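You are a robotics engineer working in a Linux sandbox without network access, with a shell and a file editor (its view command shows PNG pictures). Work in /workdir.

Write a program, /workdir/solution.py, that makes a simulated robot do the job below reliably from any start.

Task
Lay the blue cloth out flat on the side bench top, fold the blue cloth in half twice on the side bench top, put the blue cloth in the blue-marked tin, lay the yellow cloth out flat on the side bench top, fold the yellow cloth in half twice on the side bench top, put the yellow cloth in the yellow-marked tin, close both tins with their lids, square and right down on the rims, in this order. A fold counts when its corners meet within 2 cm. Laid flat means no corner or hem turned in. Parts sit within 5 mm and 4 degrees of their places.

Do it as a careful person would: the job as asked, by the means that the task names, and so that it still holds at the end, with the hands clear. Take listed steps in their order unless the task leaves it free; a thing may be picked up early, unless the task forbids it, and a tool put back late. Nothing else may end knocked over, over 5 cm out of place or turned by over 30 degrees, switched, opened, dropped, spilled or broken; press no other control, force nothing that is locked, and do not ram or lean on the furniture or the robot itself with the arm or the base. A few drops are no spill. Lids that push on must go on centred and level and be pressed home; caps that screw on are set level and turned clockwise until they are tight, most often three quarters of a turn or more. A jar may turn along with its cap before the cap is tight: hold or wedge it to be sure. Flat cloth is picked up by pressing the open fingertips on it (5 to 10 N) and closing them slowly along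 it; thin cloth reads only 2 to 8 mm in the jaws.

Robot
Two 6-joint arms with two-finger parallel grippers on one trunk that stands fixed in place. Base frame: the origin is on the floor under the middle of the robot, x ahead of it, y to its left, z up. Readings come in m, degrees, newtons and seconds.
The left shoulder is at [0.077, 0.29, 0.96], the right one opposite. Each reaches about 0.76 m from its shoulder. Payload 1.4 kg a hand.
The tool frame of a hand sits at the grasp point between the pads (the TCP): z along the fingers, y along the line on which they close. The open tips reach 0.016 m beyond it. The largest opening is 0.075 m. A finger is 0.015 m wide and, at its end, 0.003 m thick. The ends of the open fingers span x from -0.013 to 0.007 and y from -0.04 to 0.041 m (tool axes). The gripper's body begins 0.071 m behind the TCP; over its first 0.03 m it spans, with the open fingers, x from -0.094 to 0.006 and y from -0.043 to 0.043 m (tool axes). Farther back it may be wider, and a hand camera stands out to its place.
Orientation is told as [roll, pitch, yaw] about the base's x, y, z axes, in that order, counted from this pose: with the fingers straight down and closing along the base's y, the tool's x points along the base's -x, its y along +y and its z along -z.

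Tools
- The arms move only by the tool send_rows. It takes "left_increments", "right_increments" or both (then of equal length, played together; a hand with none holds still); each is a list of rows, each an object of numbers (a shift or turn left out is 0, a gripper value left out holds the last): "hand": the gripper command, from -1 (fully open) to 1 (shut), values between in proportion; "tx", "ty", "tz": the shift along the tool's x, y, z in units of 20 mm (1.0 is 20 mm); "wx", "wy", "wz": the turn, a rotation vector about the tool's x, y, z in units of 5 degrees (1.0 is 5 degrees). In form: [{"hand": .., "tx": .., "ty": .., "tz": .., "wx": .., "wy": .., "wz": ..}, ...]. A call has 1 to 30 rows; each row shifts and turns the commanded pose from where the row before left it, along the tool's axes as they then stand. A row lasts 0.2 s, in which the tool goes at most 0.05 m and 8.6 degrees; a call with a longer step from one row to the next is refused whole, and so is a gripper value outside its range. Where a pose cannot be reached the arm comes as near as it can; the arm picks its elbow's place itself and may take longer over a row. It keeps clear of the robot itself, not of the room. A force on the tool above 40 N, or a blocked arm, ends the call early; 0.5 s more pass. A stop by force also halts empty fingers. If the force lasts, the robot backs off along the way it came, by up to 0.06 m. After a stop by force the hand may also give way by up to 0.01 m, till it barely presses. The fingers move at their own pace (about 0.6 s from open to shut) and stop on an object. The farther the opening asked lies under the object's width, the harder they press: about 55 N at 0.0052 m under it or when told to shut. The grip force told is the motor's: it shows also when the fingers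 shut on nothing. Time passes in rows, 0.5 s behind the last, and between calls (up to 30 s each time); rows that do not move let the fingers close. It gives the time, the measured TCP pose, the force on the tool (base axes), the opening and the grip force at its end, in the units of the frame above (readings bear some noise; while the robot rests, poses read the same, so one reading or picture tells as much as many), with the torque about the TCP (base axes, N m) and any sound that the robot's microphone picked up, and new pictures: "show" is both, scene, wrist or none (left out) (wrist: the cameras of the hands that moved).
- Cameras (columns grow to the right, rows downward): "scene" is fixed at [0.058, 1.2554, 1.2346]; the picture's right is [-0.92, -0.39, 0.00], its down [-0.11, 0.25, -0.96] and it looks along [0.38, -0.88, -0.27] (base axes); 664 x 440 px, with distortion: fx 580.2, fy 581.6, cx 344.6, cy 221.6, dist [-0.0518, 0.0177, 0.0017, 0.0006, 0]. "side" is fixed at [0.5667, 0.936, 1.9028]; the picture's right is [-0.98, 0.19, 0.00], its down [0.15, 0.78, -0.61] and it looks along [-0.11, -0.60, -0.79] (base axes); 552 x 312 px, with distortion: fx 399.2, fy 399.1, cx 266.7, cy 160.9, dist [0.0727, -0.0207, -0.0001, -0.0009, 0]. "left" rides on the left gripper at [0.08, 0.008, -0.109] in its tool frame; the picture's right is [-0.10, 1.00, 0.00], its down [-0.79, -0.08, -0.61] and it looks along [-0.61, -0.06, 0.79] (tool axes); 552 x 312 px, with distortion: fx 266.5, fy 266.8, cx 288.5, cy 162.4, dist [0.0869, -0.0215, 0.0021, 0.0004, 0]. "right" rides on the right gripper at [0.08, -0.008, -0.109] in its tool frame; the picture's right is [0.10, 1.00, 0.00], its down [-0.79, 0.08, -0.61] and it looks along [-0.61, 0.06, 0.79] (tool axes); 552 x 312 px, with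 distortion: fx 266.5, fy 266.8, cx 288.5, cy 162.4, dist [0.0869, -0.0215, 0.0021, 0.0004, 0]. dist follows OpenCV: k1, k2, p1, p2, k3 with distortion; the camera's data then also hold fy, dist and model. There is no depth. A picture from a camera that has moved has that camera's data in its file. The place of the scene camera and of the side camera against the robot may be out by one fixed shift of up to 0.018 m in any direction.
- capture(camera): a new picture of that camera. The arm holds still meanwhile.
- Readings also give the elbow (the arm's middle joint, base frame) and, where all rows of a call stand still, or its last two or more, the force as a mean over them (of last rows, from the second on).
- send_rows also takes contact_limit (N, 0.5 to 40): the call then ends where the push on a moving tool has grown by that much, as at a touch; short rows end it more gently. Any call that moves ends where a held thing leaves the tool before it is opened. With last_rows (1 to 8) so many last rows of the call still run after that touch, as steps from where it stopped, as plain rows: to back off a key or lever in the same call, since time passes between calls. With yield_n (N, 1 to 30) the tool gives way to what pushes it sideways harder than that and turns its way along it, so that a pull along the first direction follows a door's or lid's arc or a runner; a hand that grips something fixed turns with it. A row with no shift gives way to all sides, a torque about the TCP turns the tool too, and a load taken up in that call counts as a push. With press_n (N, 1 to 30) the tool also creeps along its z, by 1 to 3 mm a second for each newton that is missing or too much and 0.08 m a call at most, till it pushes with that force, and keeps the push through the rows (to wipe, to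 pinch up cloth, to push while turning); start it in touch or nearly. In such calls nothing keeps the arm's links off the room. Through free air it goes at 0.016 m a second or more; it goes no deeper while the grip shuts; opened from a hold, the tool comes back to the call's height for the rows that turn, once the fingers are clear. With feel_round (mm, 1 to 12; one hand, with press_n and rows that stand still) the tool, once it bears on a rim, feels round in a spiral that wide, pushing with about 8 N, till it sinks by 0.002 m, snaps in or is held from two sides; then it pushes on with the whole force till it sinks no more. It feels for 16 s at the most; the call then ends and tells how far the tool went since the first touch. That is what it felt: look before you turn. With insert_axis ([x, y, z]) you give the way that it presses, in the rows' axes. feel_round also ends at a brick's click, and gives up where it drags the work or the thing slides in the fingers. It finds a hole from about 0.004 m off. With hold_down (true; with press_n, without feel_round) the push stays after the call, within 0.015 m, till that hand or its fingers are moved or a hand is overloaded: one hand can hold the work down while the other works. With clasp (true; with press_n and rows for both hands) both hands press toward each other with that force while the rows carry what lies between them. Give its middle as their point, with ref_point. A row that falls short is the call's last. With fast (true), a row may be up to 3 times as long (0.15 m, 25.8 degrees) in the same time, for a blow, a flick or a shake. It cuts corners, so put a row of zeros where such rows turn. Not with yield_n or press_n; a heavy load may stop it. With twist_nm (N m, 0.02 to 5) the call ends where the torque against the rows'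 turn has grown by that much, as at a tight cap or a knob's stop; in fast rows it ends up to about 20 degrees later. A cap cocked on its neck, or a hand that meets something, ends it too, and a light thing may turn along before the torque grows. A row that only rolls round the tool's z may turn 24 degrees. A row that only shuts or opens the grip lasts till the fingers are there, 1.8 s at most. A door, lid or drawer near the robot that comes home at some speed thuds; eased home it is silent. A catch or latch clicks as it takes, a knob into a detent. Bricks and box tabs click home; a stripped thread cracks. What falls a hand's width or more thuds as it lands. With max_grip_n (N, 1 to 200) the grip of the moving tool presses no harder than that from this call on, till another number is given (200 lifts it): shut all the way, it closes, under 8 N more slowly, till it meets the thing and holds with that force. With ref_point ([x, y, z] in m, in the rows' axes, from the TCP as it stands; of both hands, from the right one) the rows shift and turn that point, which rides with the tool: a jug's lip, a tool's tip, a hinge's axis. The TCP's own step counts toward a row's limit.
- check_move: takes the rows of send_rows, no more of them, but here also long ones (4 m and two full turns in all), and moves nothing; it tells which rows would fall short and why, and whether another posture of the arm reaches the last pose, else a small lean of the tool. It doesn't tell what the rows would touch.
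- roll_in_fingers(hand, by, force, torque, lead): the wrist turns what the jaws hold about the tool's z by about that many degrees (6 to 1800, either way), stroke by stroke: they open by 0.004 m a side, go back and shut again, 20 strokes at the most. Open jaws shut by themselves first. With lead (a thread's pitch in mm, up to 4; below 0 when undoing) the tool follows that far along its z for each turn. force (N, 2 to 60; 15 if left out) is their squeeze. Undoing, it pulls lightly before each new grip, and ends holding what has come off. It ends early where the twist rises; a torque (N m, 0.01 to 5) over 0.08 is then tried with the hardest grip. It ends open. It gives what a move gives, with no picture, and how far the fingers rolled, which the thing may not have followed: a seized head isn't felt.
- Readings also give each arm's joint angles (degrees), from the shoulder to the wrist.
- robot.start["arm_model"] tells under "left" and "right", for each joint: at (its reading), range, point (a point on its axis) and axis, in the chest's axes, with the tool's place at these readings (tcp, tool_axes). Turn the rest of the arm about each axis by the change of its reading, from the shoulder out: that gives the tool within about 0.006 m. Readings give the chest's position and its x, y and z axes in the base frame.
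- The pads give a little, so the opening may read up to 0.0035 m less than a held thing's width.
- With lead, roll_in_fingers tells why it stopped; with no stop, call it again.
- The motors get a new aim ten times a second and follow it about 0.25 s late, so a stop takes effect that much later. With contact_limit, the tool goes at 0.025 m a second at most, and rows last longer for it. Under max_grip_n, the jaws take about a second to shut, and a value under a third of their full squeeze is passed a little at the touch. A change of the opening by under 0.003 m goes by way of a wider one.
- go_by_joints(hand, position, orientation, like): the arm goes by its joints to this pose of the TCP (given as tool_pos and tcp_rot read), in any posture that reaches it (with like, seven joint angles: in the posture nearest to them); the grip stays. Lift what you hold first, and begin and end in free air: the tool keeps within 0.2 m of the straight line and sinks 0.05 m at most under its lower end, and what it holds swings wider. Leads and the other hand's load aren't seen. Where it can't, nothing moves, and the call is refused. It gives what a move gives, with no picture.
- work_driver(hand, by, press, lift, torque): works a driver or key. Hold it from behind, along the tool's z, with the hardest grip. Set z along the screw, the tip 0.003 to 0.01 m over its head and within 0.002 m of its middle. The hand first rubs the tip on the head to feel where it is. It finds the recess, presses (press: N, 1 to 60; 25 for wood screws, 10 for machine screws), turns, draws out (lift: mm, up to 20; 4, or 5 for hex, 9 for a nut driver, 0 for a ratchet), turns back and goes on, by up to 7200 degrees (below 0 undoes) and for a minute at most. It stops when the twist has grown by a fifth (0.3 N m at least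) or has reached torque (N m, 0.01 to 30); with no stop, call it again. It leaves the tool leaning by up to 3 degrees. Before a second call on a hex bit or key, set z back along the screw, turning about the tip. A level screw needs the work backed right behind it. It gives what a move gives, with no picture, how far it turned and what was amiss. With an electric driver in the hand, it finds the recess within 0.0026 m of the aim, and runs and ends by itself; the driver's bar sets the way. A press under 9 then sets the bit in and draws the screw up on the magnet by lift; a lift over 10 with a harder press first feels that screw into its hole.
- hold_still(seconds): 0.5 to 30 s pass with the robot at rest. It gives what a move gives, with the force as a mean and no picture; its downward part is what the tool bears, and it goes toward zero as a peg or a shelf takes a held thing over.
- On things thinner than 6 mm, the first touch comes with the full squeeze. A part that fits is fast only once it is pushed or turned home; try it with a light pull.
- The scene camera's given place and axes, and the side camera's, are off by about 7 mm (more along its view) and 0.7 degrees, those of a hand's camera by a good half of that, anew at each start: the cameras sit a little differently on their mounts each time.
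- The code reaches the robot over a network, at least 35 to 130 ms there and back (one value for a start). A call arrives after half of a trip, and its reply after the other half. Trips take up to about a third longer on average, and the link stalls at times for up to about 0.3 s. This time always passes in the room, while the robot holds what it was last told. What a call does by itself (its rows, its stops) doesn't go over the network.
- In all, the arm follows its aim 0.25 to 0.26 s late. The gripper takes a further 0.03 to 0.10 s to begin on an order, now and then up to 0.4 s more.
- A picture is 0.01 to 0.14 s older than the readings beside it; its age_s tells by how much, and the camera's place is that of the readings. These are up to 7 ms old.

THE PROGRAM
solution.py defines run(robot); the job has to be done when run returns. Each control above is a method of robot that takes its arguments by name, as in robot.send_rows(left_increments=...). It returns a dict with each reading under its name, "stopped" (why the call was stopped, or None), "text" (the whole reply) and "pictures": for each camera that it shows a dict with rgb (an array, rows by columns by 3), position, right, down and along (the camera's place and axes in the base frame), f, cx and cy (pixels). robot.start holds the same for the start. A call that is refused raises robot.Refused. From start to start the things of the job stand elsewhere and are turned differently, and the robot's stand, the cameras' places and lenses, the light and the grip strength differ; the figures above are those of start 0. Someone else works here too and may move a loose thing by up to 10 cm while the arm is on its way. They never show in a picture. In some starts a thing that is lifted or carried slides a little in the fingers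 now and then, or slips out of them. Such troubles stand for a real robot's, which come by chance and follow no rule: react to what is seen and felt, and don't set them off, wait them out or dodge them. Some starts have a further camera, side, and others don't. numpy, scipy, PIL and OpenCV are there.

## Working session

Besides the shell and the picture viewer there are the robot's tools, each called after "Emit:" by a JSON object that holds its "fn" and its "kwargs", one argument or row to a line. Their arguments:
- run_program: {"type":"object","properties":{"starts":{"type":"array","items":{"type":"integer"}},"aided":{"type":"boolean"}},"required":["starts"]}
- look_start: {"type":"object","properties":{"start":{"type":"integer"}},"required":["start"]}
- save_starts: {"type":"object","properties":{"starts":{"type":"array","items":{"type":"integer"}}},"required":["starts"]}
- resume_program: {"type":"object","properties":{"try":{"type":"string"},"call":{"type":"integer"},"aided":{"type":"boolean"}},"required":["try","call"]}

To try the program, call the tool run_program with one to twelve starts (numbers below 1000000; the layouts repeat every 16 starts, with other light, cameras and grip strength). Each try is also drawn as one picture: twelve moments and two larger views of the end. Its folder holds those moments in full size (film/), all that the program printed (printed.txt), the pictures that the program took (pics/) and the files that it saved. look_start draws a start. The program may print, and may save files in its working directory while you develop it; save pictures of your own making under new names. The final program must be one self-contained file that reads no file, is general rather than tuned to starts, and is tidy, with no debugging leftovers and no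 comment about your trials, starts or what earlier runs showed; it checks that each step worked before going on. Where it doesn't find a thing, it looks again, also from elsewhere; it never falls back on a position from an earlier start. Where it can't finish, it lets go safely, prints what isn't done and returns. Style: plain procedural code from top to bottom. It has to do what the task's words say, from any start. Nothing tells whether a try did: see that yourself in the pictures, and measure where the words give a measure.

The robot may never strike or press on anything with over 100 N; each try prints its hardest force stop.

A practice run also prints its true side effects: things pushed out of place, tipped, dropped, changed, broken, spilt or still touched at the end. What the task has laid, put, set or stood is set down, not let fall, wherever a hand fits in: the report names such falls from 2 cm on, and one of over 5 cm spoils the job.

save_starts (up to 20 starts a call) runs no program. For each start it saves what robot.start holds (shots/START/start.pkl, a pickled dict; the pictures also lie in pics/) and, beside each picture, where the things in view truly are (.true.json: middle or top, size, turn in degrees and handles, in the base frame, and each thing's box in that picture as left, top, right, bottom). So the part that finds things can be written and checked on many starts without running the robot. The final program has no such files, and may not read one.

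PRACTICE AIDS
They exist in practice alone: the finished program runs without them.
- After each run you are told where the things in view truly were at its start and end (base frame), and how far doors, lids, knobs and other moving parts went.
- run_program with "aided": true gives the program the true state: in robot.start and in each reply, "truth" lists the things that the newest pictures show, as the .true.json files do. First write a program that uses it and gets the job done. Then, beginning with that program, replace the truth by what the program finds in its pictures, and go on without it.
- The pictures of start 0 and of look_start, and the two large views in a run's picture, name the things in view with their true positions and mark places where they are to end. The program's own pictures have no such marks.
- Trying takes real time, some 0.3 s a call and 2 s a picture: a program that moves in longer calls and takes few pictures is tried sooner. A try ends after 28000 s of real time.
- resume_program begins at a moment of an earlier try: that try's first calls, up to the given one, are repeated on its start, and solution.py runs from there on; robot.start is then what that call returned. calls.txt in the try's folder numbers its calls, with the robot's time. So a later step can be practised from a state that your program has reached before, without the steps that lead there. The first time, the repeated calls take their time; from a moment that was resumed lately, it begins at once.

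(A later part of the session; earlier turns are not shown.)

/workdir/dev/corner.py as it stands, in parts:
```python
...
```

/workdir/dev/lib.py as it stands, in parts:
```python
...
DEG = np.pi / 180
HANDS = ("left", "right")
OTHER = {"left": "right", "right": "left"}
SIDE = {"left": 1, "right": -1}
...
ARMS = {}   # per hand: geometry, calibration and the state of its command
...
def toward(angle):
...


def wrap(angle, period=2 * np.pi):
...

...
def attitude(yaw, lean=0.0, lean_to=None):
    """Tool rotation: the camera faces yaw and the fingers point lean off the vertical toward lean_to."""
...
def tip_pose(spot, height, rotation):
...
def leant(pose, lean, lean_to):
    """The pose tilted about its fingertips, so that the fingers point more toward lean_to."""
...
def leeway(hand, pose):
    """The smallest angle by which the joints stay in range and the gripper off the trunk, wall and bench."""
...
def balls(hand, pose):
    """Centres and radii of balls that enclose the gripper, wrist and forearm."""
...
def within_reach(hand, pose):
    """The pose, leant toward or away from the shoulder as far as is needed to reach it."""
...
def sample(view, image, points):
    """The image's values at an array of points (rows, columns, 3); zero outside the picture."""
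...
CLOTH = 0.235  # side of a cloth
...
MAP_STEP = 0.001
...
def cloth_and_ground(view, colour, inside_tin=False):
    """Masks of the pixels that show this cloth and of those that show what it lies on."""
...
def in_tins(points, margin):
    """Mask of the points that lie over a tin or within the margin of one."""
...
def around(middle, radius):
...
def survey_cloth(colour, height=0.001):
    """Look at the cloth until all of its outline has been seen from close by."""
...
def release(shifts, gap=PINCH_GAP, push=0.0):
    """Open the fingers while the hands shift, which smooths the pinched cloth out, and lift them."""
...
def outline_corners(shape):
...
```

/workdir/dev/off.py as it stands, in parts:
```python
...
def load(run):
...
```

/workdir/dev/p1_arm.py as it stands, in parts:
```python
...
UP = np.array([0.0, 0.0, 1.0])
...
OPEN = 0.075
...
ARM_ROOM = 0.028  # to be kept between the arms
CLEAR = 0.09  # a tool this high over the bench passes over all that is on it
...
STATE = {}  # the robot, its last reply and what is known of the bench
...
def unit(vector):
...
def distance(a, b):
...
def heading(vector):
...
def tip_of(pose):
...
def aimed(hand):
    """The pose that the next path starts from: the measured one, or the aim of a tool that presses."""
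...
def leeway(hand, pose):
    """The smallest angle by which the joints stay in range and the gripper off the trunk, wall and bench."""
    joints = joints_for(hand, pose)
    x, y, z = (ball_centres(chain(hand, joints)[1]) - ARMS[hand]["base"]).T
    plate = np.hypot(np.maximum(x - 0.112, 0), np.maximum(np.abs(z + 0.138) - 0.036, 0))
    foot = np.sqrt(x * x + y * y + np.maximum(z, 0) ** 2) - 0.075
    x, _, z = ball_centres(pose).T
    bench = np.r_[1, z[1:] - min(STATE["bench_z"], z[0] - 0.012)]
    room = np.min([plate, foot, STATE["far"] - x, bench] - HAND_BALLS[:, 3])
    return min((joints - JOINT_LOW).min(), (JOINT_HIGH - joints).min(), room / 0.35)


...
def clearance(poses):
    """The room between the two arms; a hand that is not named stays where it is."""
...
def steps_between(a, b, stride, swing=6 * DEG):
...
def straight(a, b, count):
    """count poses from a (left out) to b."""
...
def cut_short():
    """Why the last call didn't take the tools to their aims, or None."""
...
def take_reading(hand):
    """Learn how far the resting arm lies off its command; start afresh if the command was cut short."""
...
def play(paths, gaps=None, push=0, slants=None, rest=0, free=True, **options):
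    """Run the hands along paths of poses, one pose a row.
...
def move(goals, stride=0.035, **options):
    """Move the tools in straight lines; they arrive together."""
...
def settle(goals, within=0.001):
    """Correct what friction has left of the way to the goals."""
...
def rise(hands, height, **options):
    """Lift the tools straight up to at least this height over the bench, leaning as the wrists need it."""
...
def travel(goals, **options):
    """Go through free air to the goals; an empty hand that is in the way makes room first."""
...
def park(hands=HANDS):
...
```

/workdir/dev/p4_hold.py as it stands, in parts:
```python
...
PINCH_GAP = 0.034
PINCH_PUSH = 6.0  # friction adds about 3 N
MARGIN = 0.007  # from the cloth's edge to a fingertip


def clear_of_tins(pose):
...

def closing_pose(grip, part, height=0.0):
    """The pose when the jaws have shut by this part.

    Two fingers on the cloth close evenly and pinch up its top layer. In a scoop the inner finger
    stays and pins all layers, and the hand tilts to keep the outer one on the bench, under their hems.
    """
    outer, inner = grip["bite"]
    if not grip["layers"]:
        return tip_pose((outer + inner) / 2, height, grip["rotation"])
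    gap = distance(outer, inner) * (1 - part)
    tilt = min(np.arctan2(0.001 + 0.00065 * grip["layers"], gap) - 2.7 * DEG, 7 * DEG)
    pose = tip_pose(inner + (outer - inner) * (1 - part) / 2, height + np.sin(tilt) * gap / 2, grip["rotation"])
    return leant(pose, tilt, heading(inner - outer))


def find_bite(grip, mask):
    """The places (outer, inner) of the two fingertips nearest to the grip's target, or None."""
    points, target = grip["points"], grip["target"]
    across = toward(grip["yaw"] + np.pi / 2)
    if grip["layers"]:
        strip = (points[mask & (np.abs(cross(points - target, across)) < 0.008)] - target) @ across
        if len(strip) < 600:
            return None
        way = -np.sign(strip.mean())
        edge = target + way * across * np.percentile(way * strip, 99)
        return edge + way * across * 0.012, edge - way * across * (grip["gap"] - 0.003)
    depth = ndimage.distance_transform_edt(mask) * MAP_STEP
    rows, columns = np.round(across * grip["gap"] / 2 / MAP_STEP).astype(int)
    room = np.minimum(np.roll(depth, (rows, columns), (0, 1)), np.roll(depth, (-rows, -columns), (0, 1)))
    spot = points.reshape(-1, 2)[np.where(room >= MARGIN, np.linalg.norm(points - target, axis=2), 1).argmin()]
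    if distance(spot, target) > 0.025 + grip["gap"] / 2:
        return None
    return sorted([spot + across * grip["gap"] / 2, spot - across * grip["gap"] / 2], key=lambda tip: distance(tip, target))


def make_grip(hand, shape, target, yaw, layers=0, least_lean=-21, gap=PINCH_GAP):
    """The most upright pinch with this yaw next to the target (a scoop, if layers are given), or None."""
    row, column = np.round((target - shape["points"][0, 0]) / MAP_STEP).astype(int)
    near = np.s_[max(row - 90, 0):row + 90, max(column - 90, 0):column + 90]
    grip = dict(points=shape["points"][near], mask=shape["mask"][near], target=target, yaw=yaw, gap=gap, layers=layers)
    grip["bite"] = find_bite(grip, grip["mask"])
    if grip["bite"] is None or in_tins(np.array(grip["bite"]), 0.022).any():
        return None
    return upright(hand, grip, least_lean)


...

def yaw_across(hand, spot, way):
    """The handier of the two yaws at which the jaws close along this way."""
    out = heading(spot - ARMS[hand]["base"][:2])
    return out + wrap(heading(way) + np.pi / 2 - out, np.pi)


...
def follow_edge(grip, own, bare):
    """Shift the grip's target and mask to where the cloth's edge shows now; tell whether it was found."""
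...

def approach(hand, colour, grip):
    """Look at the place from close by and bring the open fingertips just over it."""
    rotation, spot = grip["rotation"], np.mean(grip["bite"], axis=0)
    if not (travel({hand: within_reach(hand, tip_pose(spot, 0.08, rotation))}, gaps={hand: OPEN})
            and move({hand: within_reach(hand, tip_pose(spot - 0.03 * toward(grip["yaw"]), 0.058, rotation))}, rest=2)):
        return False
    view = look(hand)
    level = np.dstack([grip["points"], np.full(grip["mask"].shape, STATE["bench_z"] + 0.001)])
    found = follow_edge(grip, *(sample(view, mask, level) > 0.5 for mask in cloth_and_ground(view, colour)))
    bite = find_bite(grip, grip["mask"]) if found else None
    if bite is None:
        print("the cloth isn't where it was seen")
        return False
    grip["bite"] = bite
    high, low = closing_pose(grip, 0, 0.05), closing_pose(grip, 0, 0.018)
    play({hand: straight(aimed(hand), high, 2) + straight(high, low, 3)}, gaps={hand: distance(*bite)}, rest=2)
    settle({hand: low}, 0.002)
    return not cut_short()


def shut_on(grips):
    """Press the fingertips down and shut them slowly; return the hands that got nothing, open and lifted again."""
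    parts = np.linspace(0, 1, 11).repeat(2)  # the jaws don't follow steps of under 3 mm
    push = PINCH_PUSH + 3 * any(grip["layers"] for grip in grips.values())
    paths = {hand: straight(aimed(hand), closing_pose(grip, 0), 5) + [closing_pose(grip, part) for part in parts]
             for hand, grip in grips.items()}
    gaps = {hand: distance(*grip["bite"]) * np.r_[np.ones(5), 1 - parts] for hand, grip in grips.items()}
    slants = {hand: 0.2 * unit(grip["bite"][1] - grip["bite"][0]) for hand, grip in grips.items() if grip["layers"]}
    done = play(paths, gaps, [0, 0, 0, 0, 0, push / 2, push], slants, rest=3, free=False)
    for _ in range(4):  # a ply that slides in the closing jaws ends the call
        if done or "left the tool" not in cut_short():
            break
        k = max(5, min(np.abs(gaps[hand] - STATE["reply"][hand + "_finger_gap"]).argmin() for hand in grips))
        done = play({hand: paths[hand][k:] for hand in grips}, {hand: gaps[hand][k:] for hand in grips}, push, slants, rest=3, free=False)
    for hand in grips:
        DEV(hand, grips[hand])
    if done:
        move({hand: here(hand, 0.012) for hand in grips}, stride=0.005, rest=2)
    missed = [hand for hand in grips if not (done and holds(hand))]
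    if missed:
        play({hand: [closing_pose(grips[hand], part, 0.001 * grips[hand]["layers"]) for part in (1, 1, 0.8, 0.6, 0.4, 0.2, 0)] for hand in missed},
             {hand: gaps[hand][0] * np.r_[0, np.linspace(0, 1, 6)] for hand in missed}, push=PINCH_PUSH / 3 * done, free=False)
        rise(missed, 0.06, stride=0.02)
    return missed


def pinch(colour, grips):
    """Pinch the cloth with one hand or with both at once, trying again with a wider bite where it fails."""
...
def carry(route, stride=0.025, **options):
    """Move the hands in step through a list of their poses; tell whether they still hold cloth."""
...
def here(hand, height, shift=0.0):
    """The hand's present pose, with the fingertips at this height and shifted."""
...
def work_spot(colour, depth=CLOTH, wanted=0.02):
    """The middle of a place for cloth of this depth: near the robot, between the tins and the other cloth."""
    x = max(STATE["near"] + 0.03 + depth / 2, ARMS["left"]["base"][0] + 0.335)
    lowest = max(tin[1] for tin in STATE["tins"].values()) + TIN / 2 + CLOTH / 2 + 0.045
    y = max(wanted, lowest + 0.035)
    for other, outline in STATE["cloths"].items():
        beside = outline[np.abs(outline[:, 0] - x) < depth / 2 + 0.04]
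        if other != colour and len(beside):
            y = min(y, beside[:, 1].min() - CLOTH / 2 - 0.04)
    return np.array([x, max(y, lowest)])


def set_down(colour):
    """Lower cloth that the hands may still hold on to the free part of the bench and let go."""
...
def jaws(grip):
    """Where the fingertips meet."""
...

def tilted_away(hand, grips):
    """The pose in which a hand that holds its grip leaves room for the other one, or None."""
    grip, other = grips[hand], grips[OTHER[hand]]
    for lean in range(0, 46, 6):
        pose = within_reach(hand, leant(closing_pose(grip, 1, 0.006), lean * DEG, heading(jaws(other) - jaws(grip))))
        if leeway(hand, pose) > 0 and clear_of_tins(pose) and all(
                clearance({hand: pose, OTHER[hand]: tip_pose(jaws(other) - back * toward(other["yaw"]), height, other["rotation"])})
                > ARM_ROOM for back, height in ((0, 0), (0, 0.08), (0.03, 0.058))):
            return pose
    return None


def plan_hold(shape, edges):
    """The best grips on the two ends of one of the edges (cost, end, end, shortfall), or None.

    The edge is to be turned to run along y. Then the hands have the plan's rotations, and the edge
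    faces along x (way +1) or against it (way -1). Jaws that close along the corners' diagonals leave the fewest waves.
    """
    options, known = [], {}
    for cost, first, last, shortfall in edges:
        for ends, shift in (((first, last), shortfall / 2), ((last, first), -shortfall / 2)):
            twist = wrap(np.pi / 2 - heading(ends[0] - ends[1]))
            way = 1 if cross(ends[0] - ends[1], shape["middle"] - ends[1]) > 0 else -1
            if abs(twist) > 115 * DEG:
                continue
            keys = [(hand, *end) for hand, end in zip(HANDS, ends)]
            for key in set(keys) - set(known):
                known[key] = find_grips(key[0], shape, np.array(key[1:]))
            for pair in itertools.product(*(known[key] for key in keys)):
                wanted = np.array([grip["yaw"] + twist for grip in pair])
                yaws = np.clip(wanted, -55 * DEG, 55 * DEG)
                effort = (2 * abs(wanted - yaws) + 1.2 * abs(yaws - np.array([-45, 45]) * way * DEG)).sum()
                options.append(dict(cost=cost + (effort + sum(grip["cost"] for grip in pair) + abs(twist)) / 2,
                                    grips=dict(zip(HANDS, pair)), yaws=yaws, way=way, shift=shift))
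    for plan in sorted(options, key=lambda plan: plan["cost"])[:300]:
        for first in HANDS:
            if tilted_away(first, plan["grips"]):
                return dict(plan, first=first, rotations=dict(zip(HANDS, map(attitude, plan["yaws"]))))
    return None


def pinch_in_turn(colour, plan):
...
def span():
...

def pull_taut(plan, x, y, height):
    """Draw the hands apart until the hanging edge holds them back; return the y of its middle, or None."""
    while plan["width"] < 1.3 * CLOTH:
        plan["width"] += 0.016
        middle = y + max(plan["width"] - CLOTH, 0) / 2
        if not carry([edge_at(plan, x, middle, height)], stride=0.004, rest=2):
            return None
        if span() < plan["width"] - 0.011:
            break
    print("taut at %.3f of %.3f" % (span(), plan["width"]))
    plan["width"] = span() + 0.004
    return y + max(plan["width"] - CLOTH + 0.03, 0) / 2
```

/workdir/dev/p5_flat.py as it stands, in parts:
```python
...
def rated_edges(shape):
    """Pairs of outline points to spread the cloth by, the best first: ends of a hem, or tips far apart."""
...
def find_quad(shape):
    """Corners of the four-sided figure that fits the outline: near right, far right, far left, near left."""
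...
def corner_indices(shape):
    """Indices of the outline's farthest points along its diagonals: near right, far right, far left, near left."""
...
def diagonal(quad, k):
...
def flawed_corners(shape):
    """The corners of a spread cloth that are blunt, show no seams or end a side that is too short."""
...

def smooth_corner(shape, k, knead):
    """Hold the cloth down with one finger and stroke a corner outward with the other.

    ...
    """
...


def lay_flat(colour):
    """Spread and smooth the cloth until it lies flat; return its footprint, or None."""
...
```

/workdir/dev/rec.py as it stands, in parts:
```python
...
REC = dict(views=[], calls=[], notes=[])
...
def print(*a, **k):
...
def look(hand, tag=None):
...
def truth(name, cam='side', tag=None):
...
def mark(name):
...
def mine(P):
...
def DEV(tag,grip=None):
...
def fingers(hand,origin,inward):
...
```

View /workdir/view/a.png

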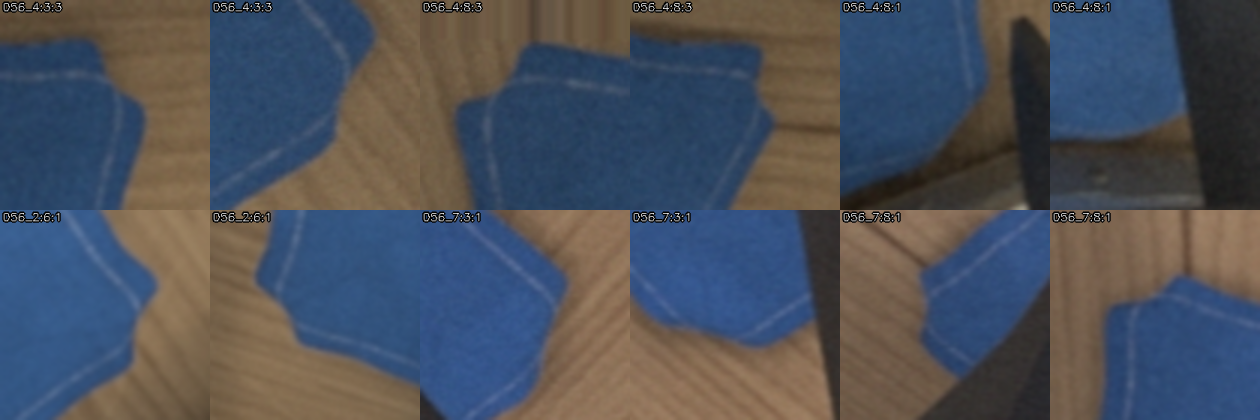

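```bash
cd /workdir/dev
cat > feas.py <<'E'
from off import *
D=load('056_start0')
for h in HANDS: ARMS[h]['offset']*=0
def gapb(A,B): return (np.linalg.norm(A[0][:,None]-B[0],axis=2)-A[1][:,None]-B[1]).min()
for cx in (.38,.41,.44):
  for cy in (0.0,.06,.12):
    row=[]
    for phi,near in ((-35,'left'),(-20,'left'),(0,'left'),(0,'right'),(20,'right'),(35,'right')):
        far=OTHER[near]; d=toward(phi*DEG)*.054; N,C=np.array([cx,cy])-d,np.array([cx,cy])+d
        Ns=[(l,balls(near,p)) for l in range(0,41,5) if leeway(near,p:=tip_pose(N,0,attitude(phi*DEG,l*DEG)))>2.5*DEG]
        Cs=[(l,p) for l in range(-15,41,5) if leeway(far,p:=tip_pose(C,0,attitude(phi*DEG,l*DEG)))>1*DEG]
        best='   --      '
        if Ns and Cs:
            for roll in range(0,56,5):
                p=within_reach(far,leant(Cs[0][1],roll*DEG,phi*DEG-SIDE[far]*np.pi/2))
                if leeway(far,p)<0: continue
                B=balls(far,p); g,l=max((gapb(A,B),l) for l,A in Ns)
                if g>.033: best='N%2d C%3d r%2d'%(l,Cs[0][0],roll); break
        row.append(best)
    print(cx,cy,' | '.join(row))
E
python3 feas.py
```

```text
0.38 0.0 N40 C-10 r40 | N20 C  0 r45 |    --       | N20 C  5 r50 | N20 C  0 r45 | N40 C-15 r 0
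0.38 0.06    --       |    --       |    --       | N20 C  0 r45 | N30 C-10 r45 | N40 C-15 r 0
0.38 0.12    --       |    --       |    --       | N15 C-10 r45 | N30 C-15 r40 | N40 C-15 r 0
0.41 0.0 N40 C  5 r50 | N40 C 10 r55 |    --       |    --       | N40 C 10 r55 | N40 C  0 r45
0.41 0.06    --       |    --       |    --       | N40 C  5 r50 | N40 C  0 r45 | N40 C-10 r40
0.41 0.12    --       |    --       |    --       | N40 C  0 r45 | N40 C-10 r40 | N40 C-15 r 0
0.44 0.0    --       |    --       |    --       |    --       |    --       |    --      
0.44 0.06    --       |    --       |    --       |    --       | N40 C  5 r50 | N40 C  0 r45
0.44 0.12    --       |    --       |    --       | N40 C  5 r50 | N40 C  0 r45 | N40 C -5 r45
```

```bash
cd /workdir/dev; cp p4_hold.py ../old/p4_c.py; cp p5_flat.py ../old/p5_c.py; cp p6_fold.py ../old/p6_c.py; python3 - <<'E'
import re
def sub(f,a,b):
    s=open(f).read(); assert s.count(a)==1,(f,a,s.count(a)); open(f,'w').write(s.replace(a,b))
def fn(f,name,new):
    s=open(f).read(); m=re.search(r'^def %s\(.*?(?=^\S|\Z)'%name,s,re.S|re.M); assert m,name
    open(f,'w').write(s[:m.start()]+(new.strip('\n')+'\n\n\n' if new else '')+s[m.end():])
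open('ed.py','w').write('''import re
def sub(f,a,b):
    s=open(f).read(); assert s.count(a)==1,(f,a,s.count(a)); open(f,'w').write(s.replace(a,b))
def fn(f,name,new):
    s=open(f).read(); m=re.search(r'^def %s\\(.*?(?=^\\S|\\Z)'%name,s,re.S|re.M); assert m,name
    open(f,'w').write((s[:m.start()]+(new.strip('\\n')+'\\n\\n\\n' if new else '')+s[m.end():]).rstrip('\\n')+'\\n')
''')
from ed import *
sub('p1_arm.py','np.maximum(x - 0.112, 0)','np.maximum(x - 0.124, 0)')
fn('p4_hold.py','approach','''
def approach(hand, colour, grip):
    """Look at the place from close by and bring the open fingertips just over it."""
    rotation, spot = grip["rotation"], np.mean(grip["bite"], axis=0)
    lookouts = [within_reach(hand, tip_pose(spot - back * toward(grip["yaw"]), 0.058, rotation)) for back in (0.03, 0.015, 0)]
    lookout = next((pose for pose in lookouts if has_room(hand, pose)), lookouts[-1])
    if not (travel({hand: within_reach(hand, tip_pose(spot, 0.08, rotation))}, gaps={hand: OPEN}) and move({hand: lookout}, rest=2)):
        return False
    view = look(hand)
    level = np.dstack([grip["points"], np.full(grip["mask"].shape, STATE["bench_z"] + 0.001)])
    found = follow_edge(grip, *(sample(view, mask, level) > 0.5 for mask in cloth_and_ground(view, colour)))
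    bite = find_bite(grip, grip["mask"]) if found else None
    if bite is None or not all(has_room(hand, closing_pose(dict(grip, bite=bite), 0, height), 0.006) for height in (0, 0.04)):
        print("the cloth isn't where it was seen")
        return False
    grip["bite"] = bite
    high, low = closing_pose(grip, 0, 0.05), closing_pose(grip, 0, grip["hover"])
    play({hand: straight(aimed(hand), high, 2) + straight(high, low, 3)}, gaps={hand: distance(*bite)}, rest=2)
    settle({hand: low}, 0.0015)
    return not cut_short()
''')
sub('p4_hold.py','def closing_pose(','''def has_room(hand, pose, allowance=0.0):
    return leeway(hand, pose) > -allowance * 10 and clearance({hand: pose}) > ARM_ROOM - allowance and clear_of_tins(pose)


def closing_pose(''')
sub('p4_hold.py','''        play({hand: [closing_pose(grips[hand], part, 0.001 * grips[hand]["layers"]) for part in (1, 1, 0.8, 0.6, 0.4, 0.2, 0)] for hand in missed},
             {hand: gaps[hand][0] * np.r_[0, np.linspace(0, 1, 6)] for hand in missed}, push=PINCH_PUSH / 3 * done, free=False)
        rise(missed, 0.06, stride=0.02)
''','''        move({hand: closing_pose(grips[hand], 1, 0.012) for hand in missed}, gaps={hand: PINCH_GAP for hand in missed}, rest=2)
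        rise(missed, 0.06, stride=0.02)
''')
sub('p4_hold.py','MARGIN = 0.007  # from the cloth\'s edge to a fingertip\n','')
sub('p4_hold.py','room >= MARGIN','room >= grip["margin"]')
fn('p4_hold.py','make_grip','''
def make_grip(hand, shape, target, yaw, lean=0, **details):
    """A pinch with this yaw next to the target, or None; a scoop, if layers are given.

    It leans by as nearly this many degrees as the hand can. Its margin is from the cloth's edge to a fingertip.
    """
    row, column = np.round((target - shape["points"][0, 0]) / MAP_STEP).astype(int)
    near = np.s_[max(row - 90, 0):row + 90, max(column - 90, 0):column + 90]
    grip = dict(points=shape["points"][near], mask=shape["mask"][near], target=target, yaw=yaw,
                gap=PINCH_GAP, layers=0, margin=0.012, hover=0.018) | details
    grip["bite"] = find_bite(grip, grip["mask"])
    if grip["bite"] is None or in_tins(np.array(grip["bite"]), 0.022).any():
        return None
    for angle in sorted(range(-21, 43, 3), key=lambda angle: abs(angle - lean)):
        grip.update(rotation=attitude(yaw, angle * DEG), cost=abs(angle * DEG) + distance(grip["bite"][0], target) / 0.02)
        poses = closing_pose(grip, 1), closing_pose(grip, 0, 0.04)
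        if all(leeway(hand, pose) > DEG for pose in poses) and clear_of_tins(poses[0]):
            return grip
    return None
''')
fn('p4_hold.py','upright','')
fn('p4_hold.py','yaw_across','')
fn('p4_hold.py','tilted_away','''
def tilted_away(hand, grips):
    """The pose in which a hand that holds its grip leaves room for the other one, or None."""
    grip, other = grips[hand], grips[OTHER[hand]]
    for lean, way in itertools.product(range(0, 57, 8), (heading(jaws(other) - jaws(grip)), -SIDE[hand] * np.pi / 2)):
        pose = within_reach(hand, leant(closing_pose(grip, 1, 0.006), lean * DEG, way))
        if leeway(hand, pose) > 0 and clear_of_tins(pose) and all(
                clearance({hand: pose, OTHER[hand]: tip_pose(jaws(other), height, other["rotation"])}) > ARM_ROOM + 0.004
                for height in (0, 0.04, 0.08)):
            return pose
    return None
''')
fn('p4_hold.py','edge_at','''
def edge_at(plan, middle, height):
    """Poses of the hands that hold the edge along the plan's line, with its middle there."""
    return {hand: tip_pose(middle + SIDE[hand] * plan["line"] * plan["width"] / 2, height, plan["rotations"][hand]) for hand in HANDS}
''')
fn('p4_hold.py','hang','''
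def hang(plan, middle, height):
    """Lift the pinched edge to this place, turn it to run along the plan's line and pull it taut."""
    plan["width"] = span()
    first, last = {hand: here(hand, 0.05) for hand in HANDS}, edge_at(plan, middle + overhang(plan), height)
    route = [first]
    for k, poses in enumerate(zip(*(straight(first[hand], last[hand], 4) for hand in HANDS))):
        left, right = (tip_of(pose)[:2] for pose in poses)
        route.append({hand: tip_pose((left + right) / 2 + SIDE[hand] * unit(left - right) * plan["width"] / 2,
                                     max(height * (0.55, 0.8, 0.95, 1)[k], 0.13), pose[1]) for hand, pose in zip(HANDS, poses)})
    if not carry(route, rest=3):
        return False
    while plan["width"] < 1.3 * CLOTH and span() > plan["width"] - 0.01:
        plan["width"] += 0.013
        if not carry([edge_at(plan, middle + overhang(plan), height)], stride=0.004, rest=2):
            return False
    print("taut at %.3f of %.3f" % (span(), plan["width"]))
    plan["width"] = span() + 0.004
    return True


def overhang(plan):
    """The shift that keeps a long held edge away from the tins."""
    return np.array([0, max(plan["width"] - CLOTH, 0) / 2])
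''')
fn('p4_hold.py','pull_taut','')
sub('p4_hold.py','return dict(plan, first=first, rotations','return dict(plan, first=first, line=toward(np.pi / 2), rotations')
sub('p4_hold.py','x = max(STATE["near"] + 0.03 + depth / 2, ARMS["left"]["base"][0] + 0.335)','x = max(STATE["near"] + 0.04 + depth / 2, ARMS["left"]["base"][0] + 0.345)')
fn('p5_flat.py','spread','''
def spread(plan, middle, flip):
    """Lift the cloth by the held edge and lay it down, trailing behind that edge; flip turns it over."""
    way = np.array([-plan["way"] if flip else plan["way"], 0])
    first, last = middle - way * (CLOTH / 2 + 0.07), middle + way * (CLOTH / 2 - 0.035)
    first[0] = max(first[0], STATE["near"] - 0.03, ARMS["left"]["base"][0] + 0.18)
    if not (hang(plan, first, CLOTH + 0.03) and carry([edge_at(plan, spot + overhang(plan), height) for spot, height in (
            (first + way * 0.01, 0.215), (first + way * 0.06, 0.19), (first + way * 0.12, 0.155), (last - way * 0.01, 0.03),
            (last + way * 0.006, 0.018), (last, 0.004))], stride=0.02)):
        return False
    DEV("laid")
    release({hand: (plan["rotations"][hand] @ grip["rotation"].T @ np.r_[unit(grip["bite"][0] - grip["bite"][1]), 0])[:2]
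             * (0 if flip else 0.7 * PINCH_GAP) for hand, grip in plan["grips"].items()}, push=0 if flip else 5)
    return True
''')
fn('p5_flat.py','smooth_corner','''
def stances(hand, spots, other):
    """Lists of poses in which the hand presses its shut fingertips on the spots, leaning away from the other place."""
    base, found = ARMS[hand]["base"], []
    far = max(spots, key=lambda spot: distance(spot, base))
    for yaw, lean in itertools.product((0, -45, 45, -90, 90), (0, 16, 32)):
        upright = tip_pose(far, 0.01, attitude(heading(far - base[:2]) + yaw * DEG))
        rotation = within_reach(hand, leant(upright, lean * DEG, heading(other - spots[0])))[1]
        poses = [tip_pose(spot, 0, rotation) for spot in spots]
        if all(leeway(hand, pose) > 0 and clear_of_tins(pose) for pose in poses):
            found.append((np.arccos(min(-rotation[2, 2], 1)) + abs(yaw) * DEG / 6, poses))
    return found


def put_down(hand, pose, push):
    """Bring the shut fingertips down on a place and press."""
    high, low = (within_reach(hand, (pose[0] + up * UP, pose[1])) for up in (0.07, 0.018))
    if not (travel({hand: high}, gaps={hand: 0}) and move({hand: low}, stride=0.02, rest=2)):
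        return False
    settle({hand: low}, 0.003)
    return play({hand: straight(aimed(hand), pose, 4) + [pose] * 2}, push=[0, 0, 0, 0, push / 2, push], free=False)


def sweep(pin, start, end):
    """Hold the cloth down at pin with one hand and stroke it from start to end with the other."""
    while in_tins(end, 0.022) and distance(start, end) > 0.01:
        end = end + unit(start - end) * 0.004
    options = sorted([(a[0] + b[0], hand, a[1][0], b[1]) for hand in HANDS for a, b in itertools.product(
        stances(OTHER[hand], [pin], start), stances(hand, [start, end], pin))], key=lambda option: option[0])
    for _, hand, held, (first, last) in options:
        if all(clearance({OTHER[hand]: held, hand: (pose[0] + up * UP, pose[1])}) > ARM_ROOM + 0.012
               for pose, up in ((first, 0), (first, 0.07), (last, 0))):
            if put_down(OTHER[hand], held, V["pin"]) and put_down(hand, first, V["push"]):
                play({hand: straight(first, last, steps_between(first, last, 0.008))}, push=V["push"], rest=2, free=False)
                print("  swept", hand, np.round(start, 2), np.round(end, 2), fingers(hand, end, unit(end - start)), "| pin", fingers(OTHER[hand], pin, unit(end - start)))
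            for each in (hand, OTHER[hand]):
                rise([each], 0.03, stride=0.015)
            rise(HANDS, CLEAR, gaps=dict.fromkeys(HANDS, PINCH_GAP))
            return True
    print("no stance")
    return False
''')
E
cat >> rec.py <<'E'
def restore_at(robot,run,n):
    d=pickle.load(open(f'/workdir/runs/{run}/data.pkl','rb')); ARMS.update(d['ARMS']); STATE.update(d['STATE'],robot=robot,reply=robot.start,tried=[]); REC.update(base=n,resumed=True)
    k=n-d.get('base',0)
    while 'left_tool_pos' not in d['calls'][k-1]['out']: k-=1
    STATE['reply']=dict(d['calls'][k-1]['out'],text='')
    for h in HANDS: ARMS[h].update(command=d['calls'][k-1]['cmd'][h],going=np.zeros(6),gap=OPEN,adrift=False); take_reading(h)
    t=truth(STATE['colour']+' cloth'); c=mine(t['own_corners'])[:,:2]; STATE['cloths'][STATE['colour']]=around(c.mean(0),0.15)
E
cat > x_sw.py <<'E'

V=dict(pin=9,push=4)
def plow(shape):
    quad=find_quad(shape); mid=quad.mean(0)
    for k in flawed_corners(shape):
        d=diagonal(quad,k); tip=shape['outline'][corner_indices(shape)[k]]; e=quad[k]+d*((tip-quad[k])@d)
        print('corner',k); sweep(quad[k]-d*0.21,e-d*0.065,quad[k]+d*0.05); DEV('after')
def run(robot):
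    restore_at(robot,'056_start7',195); colour='blue'
    shape=survey_cloth(colour); DEV('state')
    plan=plan_hold(shape,rated_edges(shape)[:8]); print('plan',plan['way'],plan['cost'])
    print(pinch_in_turn(colour,plan) and spread(plan,work_spot(colour),True)); set_down(colour); park(['right'])
    STATE['cloths'][colour]=around(work_spot(colour),0.16)
    STATE['shape']=shape=survey_cloth(colour); DEV('state'); mark('flipped')
    plow(shape); park(['right'])
    STATE['shape']=shape=survey_cloth(colour); DEV('state'); flawed_corners(shape); mark('plowed')
E
cat build.py; python3 build.py x_sw
```

```text
import sys,glob
src=''.join(open(f).read() for f in sorted(glob.glob('/workdir/dev/p[0-9]_*.py')))
open('/workdir/dev/lib.py','w').write(src)
if len(sys.argv)>1 and sys.argv[1]=='lib': sys.exit()
if len(sys.argv)>1:
    src+=open('/workdir/dev/rec.py').read()+open(f'/workdir/dev/{sys.argv[1]}.py').read()+'''
_run = run
def run(robot):
    try: _run(Rec(robot))
    except Exception: print(traceback.format_exc()); builtins.print('CRASH', traceback.format_exc()[-300:])
    finally: dump()
'''
open('/workdir/solution.py','w').write(src.rstrip()+'\n'); compile(src,'s','exec')
```

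Emit:
{"fn": "resume_program", "kwargs": {
  "try": "056_start7",
  "call": 195,
  "aided": true
}}

```text
start 7: the program ran to its end; ended at 552 s after 101 calls; force stops 1, the hardest at 40 N; side effects: none; picture: runs/057_start7/film.png
truly, at the start (base frame, m): blue cloth middle [0.321, 0.336, 0.748], its own corners [[0.307, 0.439, 0.731], [0.319, 0.364, 0.731], [0.355, 0.255, 0.731], [0.27, 0.391, 0.731]], 30% lying open; side bench top top [0.484, -0.04, 0.73], turned -90.0 degrees; blue-marked tin top [0.354, -0.22, 0.733], turned -90.0 degrees; yellow cloth middle [0.598, 0.325, 0.744], its own corners [[0.49, 0.326, 0.735], [0.536, 0.302, 0.731], [0.724, 0.27, 0.731], [0.629, 0.424, 0.731]], 37% lying open; yellow-marked tin top [0.536, -0.22, 0.733], turned -90.0 degrees; square tin lid middle [0.344, -0.415, 0.747], turned -94.0 degrees; square tin lid middle [0.62, -0.419, 0.747], turned -96.0 degrees; strapped tin pair middle [0.445, -0.22, 0.75], turned -90.0 degrees
truly, at the end (base frame, m): blue cloth middle [0.413, 0.077, 0.733], its own corners [[0.333, 0.138, 0.731], [0.518, 0.166, 0.731], [0.527, -0.034, 0.743], [0.289, -0.037, 0.74]], 85% lying open; side bench top top [0.484, -0.04, 0.73], turned -90.0 degrees; blue-marked tin top [0.354, -0.22, 0.733], turned -90.0 degrees; yellow cloth middle [0.598, 0.325, 0.744], its own corners [[0.49, 0.326, 0.735], [0.536, 0.302, 0.731], [0.724, 0.27, 0.731], [0.629, 0.424, 0.731]], 37% lying open; yellow-marked tin top [0.536, -0.22, 0.733], turned -90.0 degrees; square tin lid middle [0.344, -0.415, 0.747], turned -94.0 degrees; square tin lid middle [0.62, -0.419, 0.747], turned -96.0 degrees; strapped tin pair middle [0.445, -0.22, 0.75], turned -90.0 degrees
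```

```bash
cd /workdir; dev/L 057 . 210; cd dev; python3 ortho.py '057*' True 3 400
```

```text
== 057_start7
[12] state open 0.81 top 21 sides [151 173 218 213.] diag [248 278.] z [ 1 1 14 5.]
[12] plan 1 7.5342538056057204
[15] follow [2 0] 0.94
[21] pinch left [0.49 0.17] yaw -47 lean 0 corner 1 off 29 gap 1.8 tilt 0.4 outer 2,-3.1 inner 3,-3.1 F -0,9 T 0.02
[26] follow [20 27] 0.95
[26] the cloth isn't where it was seen
[26] False
[43] state open 0.84 top 21 sides [150 170 207 226.] diag [255 272.] z [ 1 1 14 12.]
[44] flat? area 0.89 hem 0.81 [180 220 214 201.] [ 6 7 19 31.] [ 1.8 2.6 1.2 -0.3]
[44] corner 0
[52] swept right [0.32 0.04] [ 0.23 -0.05] gap 0.0 tilt -5.4 outer -35,3.4 inner -35,3.4 F -5,4 T -0.04 | pin gap 0.0 tilt 11.3 outer 3,1.0 inner 3,1.0 F 0,10 T -0.01
[56] after open 0.83 top 21 sides [178 162 222 222.] diag [225 312.] z [ 1 1 12 5.]
[56] corner 1
[67] move cut short: stopped in row 17 (right hand): the force on the tool passed its limit at 40 N (the readings are from after the stop)
[67] swept right [0.45 0.02] [ 0.53 -0.06] gap 0.0 tilt -14.1 outer -4,-2.1 inner -4,-2.1 F 1,4 T -0.03 | pin gap 0.0 tilt 0.1 outer 0,-0.3 inner 0,-0.3 F -0,4 T -0.01
[71] after open 0.81 top 23 sides [176 167 200 226.] diag [251 287.] z [ 1 1 17 8.]
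[71] corner 2
[83] swept left [0.43 0.14] [0.52 0.23] gap 0.0 tilt -4.4 outer -27,-4.4 inner -27,-4.4 F -6,4 T -0.06 | pin gap 0.0 tilt 17.0 outer 3,0.7 inner 3,0.7 F -0,11 T -0.01
[87] after open 0.85 top 21 sides [181 187 201 238.] diag [260 306.] z [ 1 1 13 10.]
[87] corner 3
[87] no stance
[88] after open 0.85 top 21 sides [181 187 201 238.] diag [260 306.] z [ 1 1 13 10.]
[100] state open 0.85 top 21 sides [181 187 201 238.] diag [260 306.] z [ 1 1 13 10.]
[100] flat? area 0.90 hem 0.83 [198 236 211 204.] [ 5 3 16 21.] [2.6 0.4 0.7 0.1]
[101] cpu 7
```

View /workdir/view/a.png

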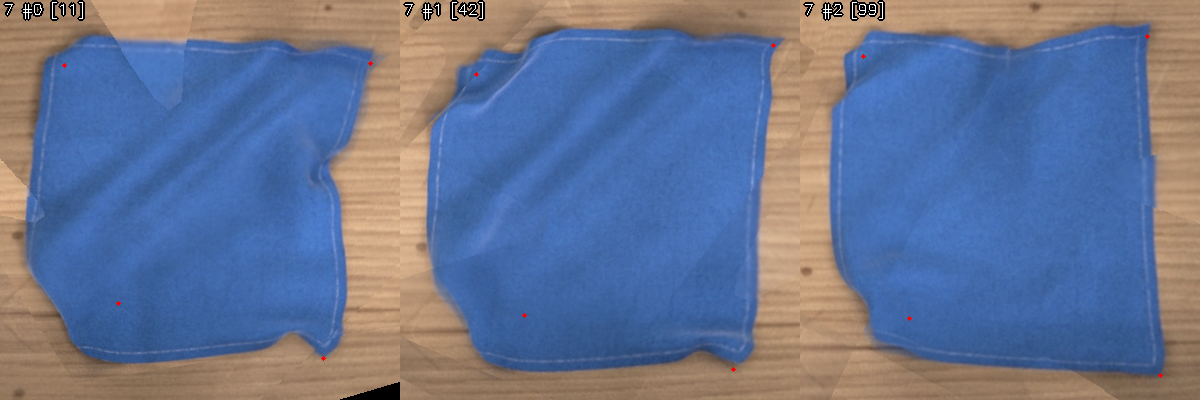

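```bash
cd /workdir/dev; python3 - <<'E'
from ed import *
fn('p4_hold.py','pinch_in_turn','''
def pinch_both(colour, plan):
    """Pinch with both hands at once, or one after the other where they are too close for that."""
    grips, first = plan["grips"], plan["first"]
    if all(clearance({hand: closing_pose(grip, 0, 0.018 if hand == first else height) for hand, grip in grips.items()})
           > ARM_ROOM + 0.01 for height in (0.018, 0.08)):
        return pinch(colour, {hand: grips[hand] for hand in (first, OTHER[first])})
    return pinch(colour, {first: grips[first]}) and carry([{first: tilted_away(first, grips) or here(first, 0.006)}]) \\
        and pinch(colour, {OTHER[first]: grips[OTHER[first]]})
''')
sub('p5_flat.py','pinch_in_turn','pinch_both')
sub('p5_flat.py','def lay_flat(','''def skim(hand, inner, way, tilt=1.5):
    """Hold the cloth down with one finger and brush over it with the other, which turns out what is turned in on top."""
    out = heading(inner - ARMS[hand]["base"][:2])
    yaw = out + wrap(heading(way) + np.pi / 2 - out, np.pi)
    gaps = np.linspace(0.008, 0.073, 14)
    for lean in sorted(range(-21, 43, 3), key=abs):
        path = [leant(tip_pose(inner + way * gap / 2, 0, attitude(yaw, lean * DEG)), -tilt * DEG, heading(-way)) for gap in gaps]
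        if all(leeway(hand, pose) > DEG and clear_of_tins(pose) for pose in (path[0], path[-1])):
            break
    else:
        print("can't skim")
        return False
    high, low = (within_reach(hand, (path[0][0] + up * UP, path[0][1])) for up in (0.08, 0.02))
    if travel({hand: high}, gaps={hand: gaps[0]}) and move({hand: low}, stride=0.02, rest=2):
        settle({hand: low}, 0.002)
        play({hand: straight(aimed(hand), path[0], 5) + path[:1] * 2 + path}, {hand: np.r_[[gaps[0]] * 7, gaps]},
             [0, 0, 0, 0, 0, 4, 8], rest=1, free=False)
        print("  skimmed", hand, fingers(hand, inner, -way))
        look(hand)
    return rise([hand], 0.04, stride=0.01)


def lay_flat(''')
E
cat > x_sw.py <<'E'

V=dict(pin=9,push=4)
def plow(shape):
    quad=find_quad(shape); mid=quad.mean(0)
    for k in flawed_corners(shape):
        d=diagonal(quad,k); tip=shape['outline'][corner_indices(shape)[k]]; e=quad[k]+d*((tip-quad[k])@d)
        print('corner',k); skim(HANDS[int(k<2)],e-d*0.05,d) or skim(HANDS[int(k>=2)],e-d*0.05,d); DEV('after')
def run(robot):
    restore_at(robot,'056_start7',195); colour='blue'
    shape=survey_cloth(colour); DEV('state'); c=outline_corners(shape)
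    plan=plan_hold(shape,[(0,c[0],c[1],0)]); print('plan',plan['way'],plan['cost'])
    ok=pinch_both(colour,plan) and spread(plan,work_spot(colour),True); set_down(colour); park(['right'])
    if not ok: return
    STATE['cloths'][colour]=around(work_spot(colour),0.16)
    STATE['shape']=shape=survey_cloth(colour); DEV('state'); mark('flipped')
    plow(shape); park(['right'])
    STATE['shape']=shape=survey_cloth(colour); DEV('state'); flawed_corners(shape); mark('plowed')
E
python3 build.py x_sw; python3 - <<'E'
from off import *
D=load('056_start7'); way=toward(0.5)
p=leant(tip_pose([.4,0],0,attitude(.5+np.pi/2)),-1.5*DEG,heading(-way)); y=p[1][:,1]*np.sign(p[1][:2,1]@way); print('outer finger up by',y[2])
E
```

```text
outer finger up by 0.026176948307873153
```

Emit:
{"fn": "resume_program", "kwargs": {
  "try": "056_start7",
  "call": 195,
  "aided": true
}}

```text
start 7: the program ran to its end; ended at 574 s after 118 calls; force stops 0; side effects: none; picture: runs/058_start7/film.png
truly, at the start (base frame, m): blue cloth middle [0.321, 0.336, 0.748], its own corners [[0.307, 0.439, 0.731], [0.319, 0.364, 0.731], [0.355, 0.255, 0.731], [0.27, 0.391, 0.731]], 30% lying open; side bench top top [0.484, -0.04, 0.73], turned -90.0 degrees; blue-marked tin top [0.354, -0.22, 0.733], turned -90.0 degrees; yellow cloth middle [0.598, 0.325, 0.744], its own corners [[0.49, 0.326, 0.735], [0.536, 0.302, 0.731], [0.724, 0.27, 0.731], [0.629, 0.424, 0.731]], 37% lying open; yellow-marked tin top [0.536, -0.22, 0.733], turned -90.0 degrees; square tin lid middle [0.344, -0.415, 0.747], turned -94.0 degrees; square tin lid middle [0.62, -0.419, 0.747], turned -96.0 degrees; strapped tin pair middle [0.445, -0.22, 0.75], turned -90.0 degrees
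truly, at the end (base frame, m): blue cloth middle [0.363, 0.037, 0.734], its own corners [[0.479, -0.073, 0.731], [0.443, 0.142, 0.74], [0.321, 0.134, 0.746], [0.325, -0.066, 0.739]], 73% lying open; side bench top top [0.484, -0.04, 0.73], turned -90.0 degrees; blue-marked tin top [0.354, -0.22, 0.733], turned -90.0 degrees; yellow cloth middle [0.598, 0.325, 0.744], its own corners [[0.49, 0.326, 0.735], [0.536, 0.302, 0.731], [0.724, 0.27, 0.731], [0.629, 0.424, 0.731]], 37% lying open; yellow-marked tin top [0.536, -0.22, 0.733], turned -90.0 degrees; square tin lid middle [0.344, -0.415, 0.747], turned -94.0 degrees; square tin lid middle [0.62, -0.419, 0.747], turned -96.0 degrees; strapped tin pair middle [0.445, -0.22, 0.75], turned -90.0 degrees
```

```bash
cd /workdir; dev/L 058 . 210; cd dev; python3 ortho.py '058*' "i>0" 2 500
```

```text
== 058_start7
[12] state open 0.81 top 21 sides [151 173 218 213.] diag [248 278.] z [ 1 1 14 5.]
[12] plan 1 2.185053978347525
[15] follow [-10 -1] 0.96
[21] pinch left [ 0.47 -0.04] yaw -114 lean 24 corner 2 off 9 gap 1.5 tilt 0.4 outer 2,0.3 inner 3,0.3 F -1,9 T 0.07
[26] follow [ 23 -16] 0.86
[31] move cut short: out of reach
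[32] pinch right [ 0.29 -0.03] yaw -50 lean 0 corner 3 off 8 gap 34.9 tilt -0.8 outer -21,1.9 inner 14,1.4 F 0,6 T -0.04
[39] follow [-4 3] 0.95
[43] pinch right [ 0.28 -0.02] yaw -50 lean 0 corner 3 off 12 gap 1.8 tilt -0.7 outer -4,2.0 inner -3,2.0 F -3,10 T 0.01
[46] taut at 0.138 of 0.152
[48] laid open 0.68 top 28 sides [151 227 127 174.] diag [256 228.] z [ 1 16 9 7.]
[64] state open 0.72 top 21 sides [147 226 128 199.] diag [268 235.] z [ 1 16 16 7.]
[65] flat? area 0.76 hem 0.69 [212 182 221 180.] [ 8 8 12 4.] [ 0.3 2.3 0.4 -0.3]
[65] corner 0
[72] skimmed right gap 72.7 tilt -0.2 outer -66,1.9 inner 7,1.6 F 4,5 T -0.21
[75] after open 0.75 top 18 sides [156 229 126 203.] diag [269 245.] z [ 1 16 16 9.]
[75] corner 1
[81] skimmed right gap 72.9 tilt 1.5 outer -56,-3.3 inner 17,-1.4 F 3,8 T 0.02
[84] after open 0.73 top 18 sides [153 219 127 203.] diag [264 241.] z [ 1 16 16 9.]
[84] corner 2
[91] skimmed left gap 72.7 tilt 1.5 outer -55,-4.4 inner 18,-2.5 F 4,8 T -0.12
[94] after open 0.72 top 18 sides [153 220 122 203.] diag [264 238.] z [ 1 10 16 9.]
[94] corner 3
[101] skimmed left gap 72.9 tilt 0.3 outer -64,-1.7 inner 9,-1.4 F 3,4 T 0.16
[104] after open 0.73 top 19 sides [154 218 122 200.] diag [261 239.] z [ 1 10 16 9.]
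[117] state open 0.73 top 19 sides [154 218 122 200.] diag [261 239.] z [ 1 10 16 9.]
[117] flat? area 0.78 hem 0.61 [223 195 212 175.] [ 4 5 14 3.] [-0.1 2 1.1 -0.4]
[118] cpu 4
```

View /workdir/view/a.png

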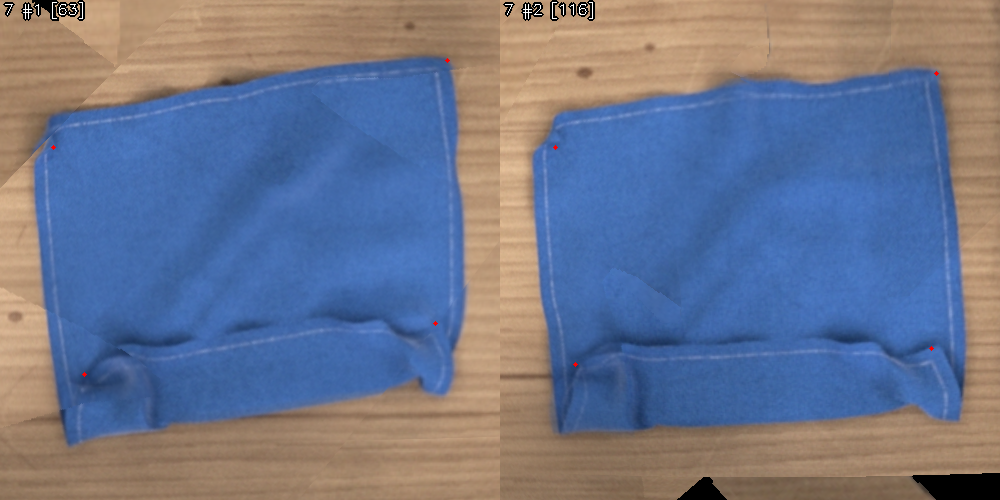

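```bash
cd /workdir; for r in 056_start7 056_start4 056_start2; do dev/L $r "pinch|state" 75 | head -16 | sed 's/ top.*//; s/ tilt.*//' | tr '\n' ';'; echo; done; cd dev; python3 corner.py 056_7:0:1 056_7:1:1 056_7:2:1 056_4:0:3 056_4:1:3 056_4:2:3 056_2:3:1 056_2:4:1 058_7:1:1
```

```text
== 056_start7;[79] state open 0.3;[90] pinch left [0.25 0.39] yaw 70 lean 0 corner 3 off 3 gap 1.5;[113] state open 0.31;[120] pinch left [0.29 0.45] yaw 2 lean 0 corner 0 off 23 gap 1.5;[130] pinch right [0.31 0.23] yaw 50 lean 33 corner 2 off 34 gap 1.7;[156] state open 0.45;[163] pinch left [0.49 0.23] yaw 5 lean 0 corner 0 off 43 gap 1.4;[174] pinch right [0.37 0.12] yaw 23 lean 18 corner 3 off 7 gap 1.7;[195] state open 0.81;[231] state open 0.86;[262] state open 0.89;[269] pinch left [ 0.43 -0.04] yaw -72 lean 9 corner 2 off 12 gap 1.3;[280] pinch right [ 0.21 -0.02] yaw -40 lean 15 corner 3 off 5 gap 1.5;[301] state open 0.91;[335] state open 0.93;
== 056_start4;[82] state open 0.3;[91] pinch left [0.21 0.35] yaw 65 lean 0 corner 0 off 10 gap 0.0;[104] pinch left [0.21 0.35] yaw 65 lean 0 corner 3 off 18 gap 1.6;[114] pinch right [0.28 0.18] yaw 64 lean 18 corner 2 off 54 gap 1.6;[138] state open 0.46;[148] pinch left [0.3 0.2] yaw 7 lean 0 corner 0 off 16 gap 0.0;[164] pinch left [0.3 0.2] yaw 7 lean 0 corner 0 off 8 gap 1.6;[175] pinch right [0.41 0.09] yaw 91 lean 9 corner 1 off 21 gap 1.8;[198] state open 0.58;[206] pinch left [0.53 0.17] yaw -45 lean 3 corner 0 off 41 gap 0.0;[220] pinch left [0.53 0.17] yaw -45 lean 3 corner 0 off 44 gap 1.6;[231] pinch right [0.54 0.05] yaw 49 lean 27 corner 1 off 40 gap 1.8;[252] state open 0.89;[283] state open 0.93;[312] state open 0.94;
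== 056_start2;[79] state open 0.42;[86] pinch left [0.23 0.25] yaw 73 lean 0 corner 3 off 24 gap 2.1;[96] pinch right [0.34 0.09] yaw -7 lean 12 corner 2 off 21 gap 1.8;[118] state open 0.84;[154] state open 0.85;[183] state open 0.84;[191] pinch left [0.39 0.19] yaw -33 lean 0 corner 0 off 14 gap 1.3;[200] pinch right [0.45 0.01] yaw 67 lean 6 corner 1 off 10 gap 1.8;[221] state open 0.89;[257] state open 0.94;[286] state open 0.98;[295] pinch left [0.29 0.14] yaw 39 lean 0 corner 3 off 17 gap 1.8;[306] pinch right [ 0.28 -0.09] yaw -48 lean 0 corner 2 off 13 gap 0.0;[318] pinch right [ 0.27 -0.09] yaw -48 lean 0 corner 2 off 22 gap 1.3;[337] state open 0.98;
```

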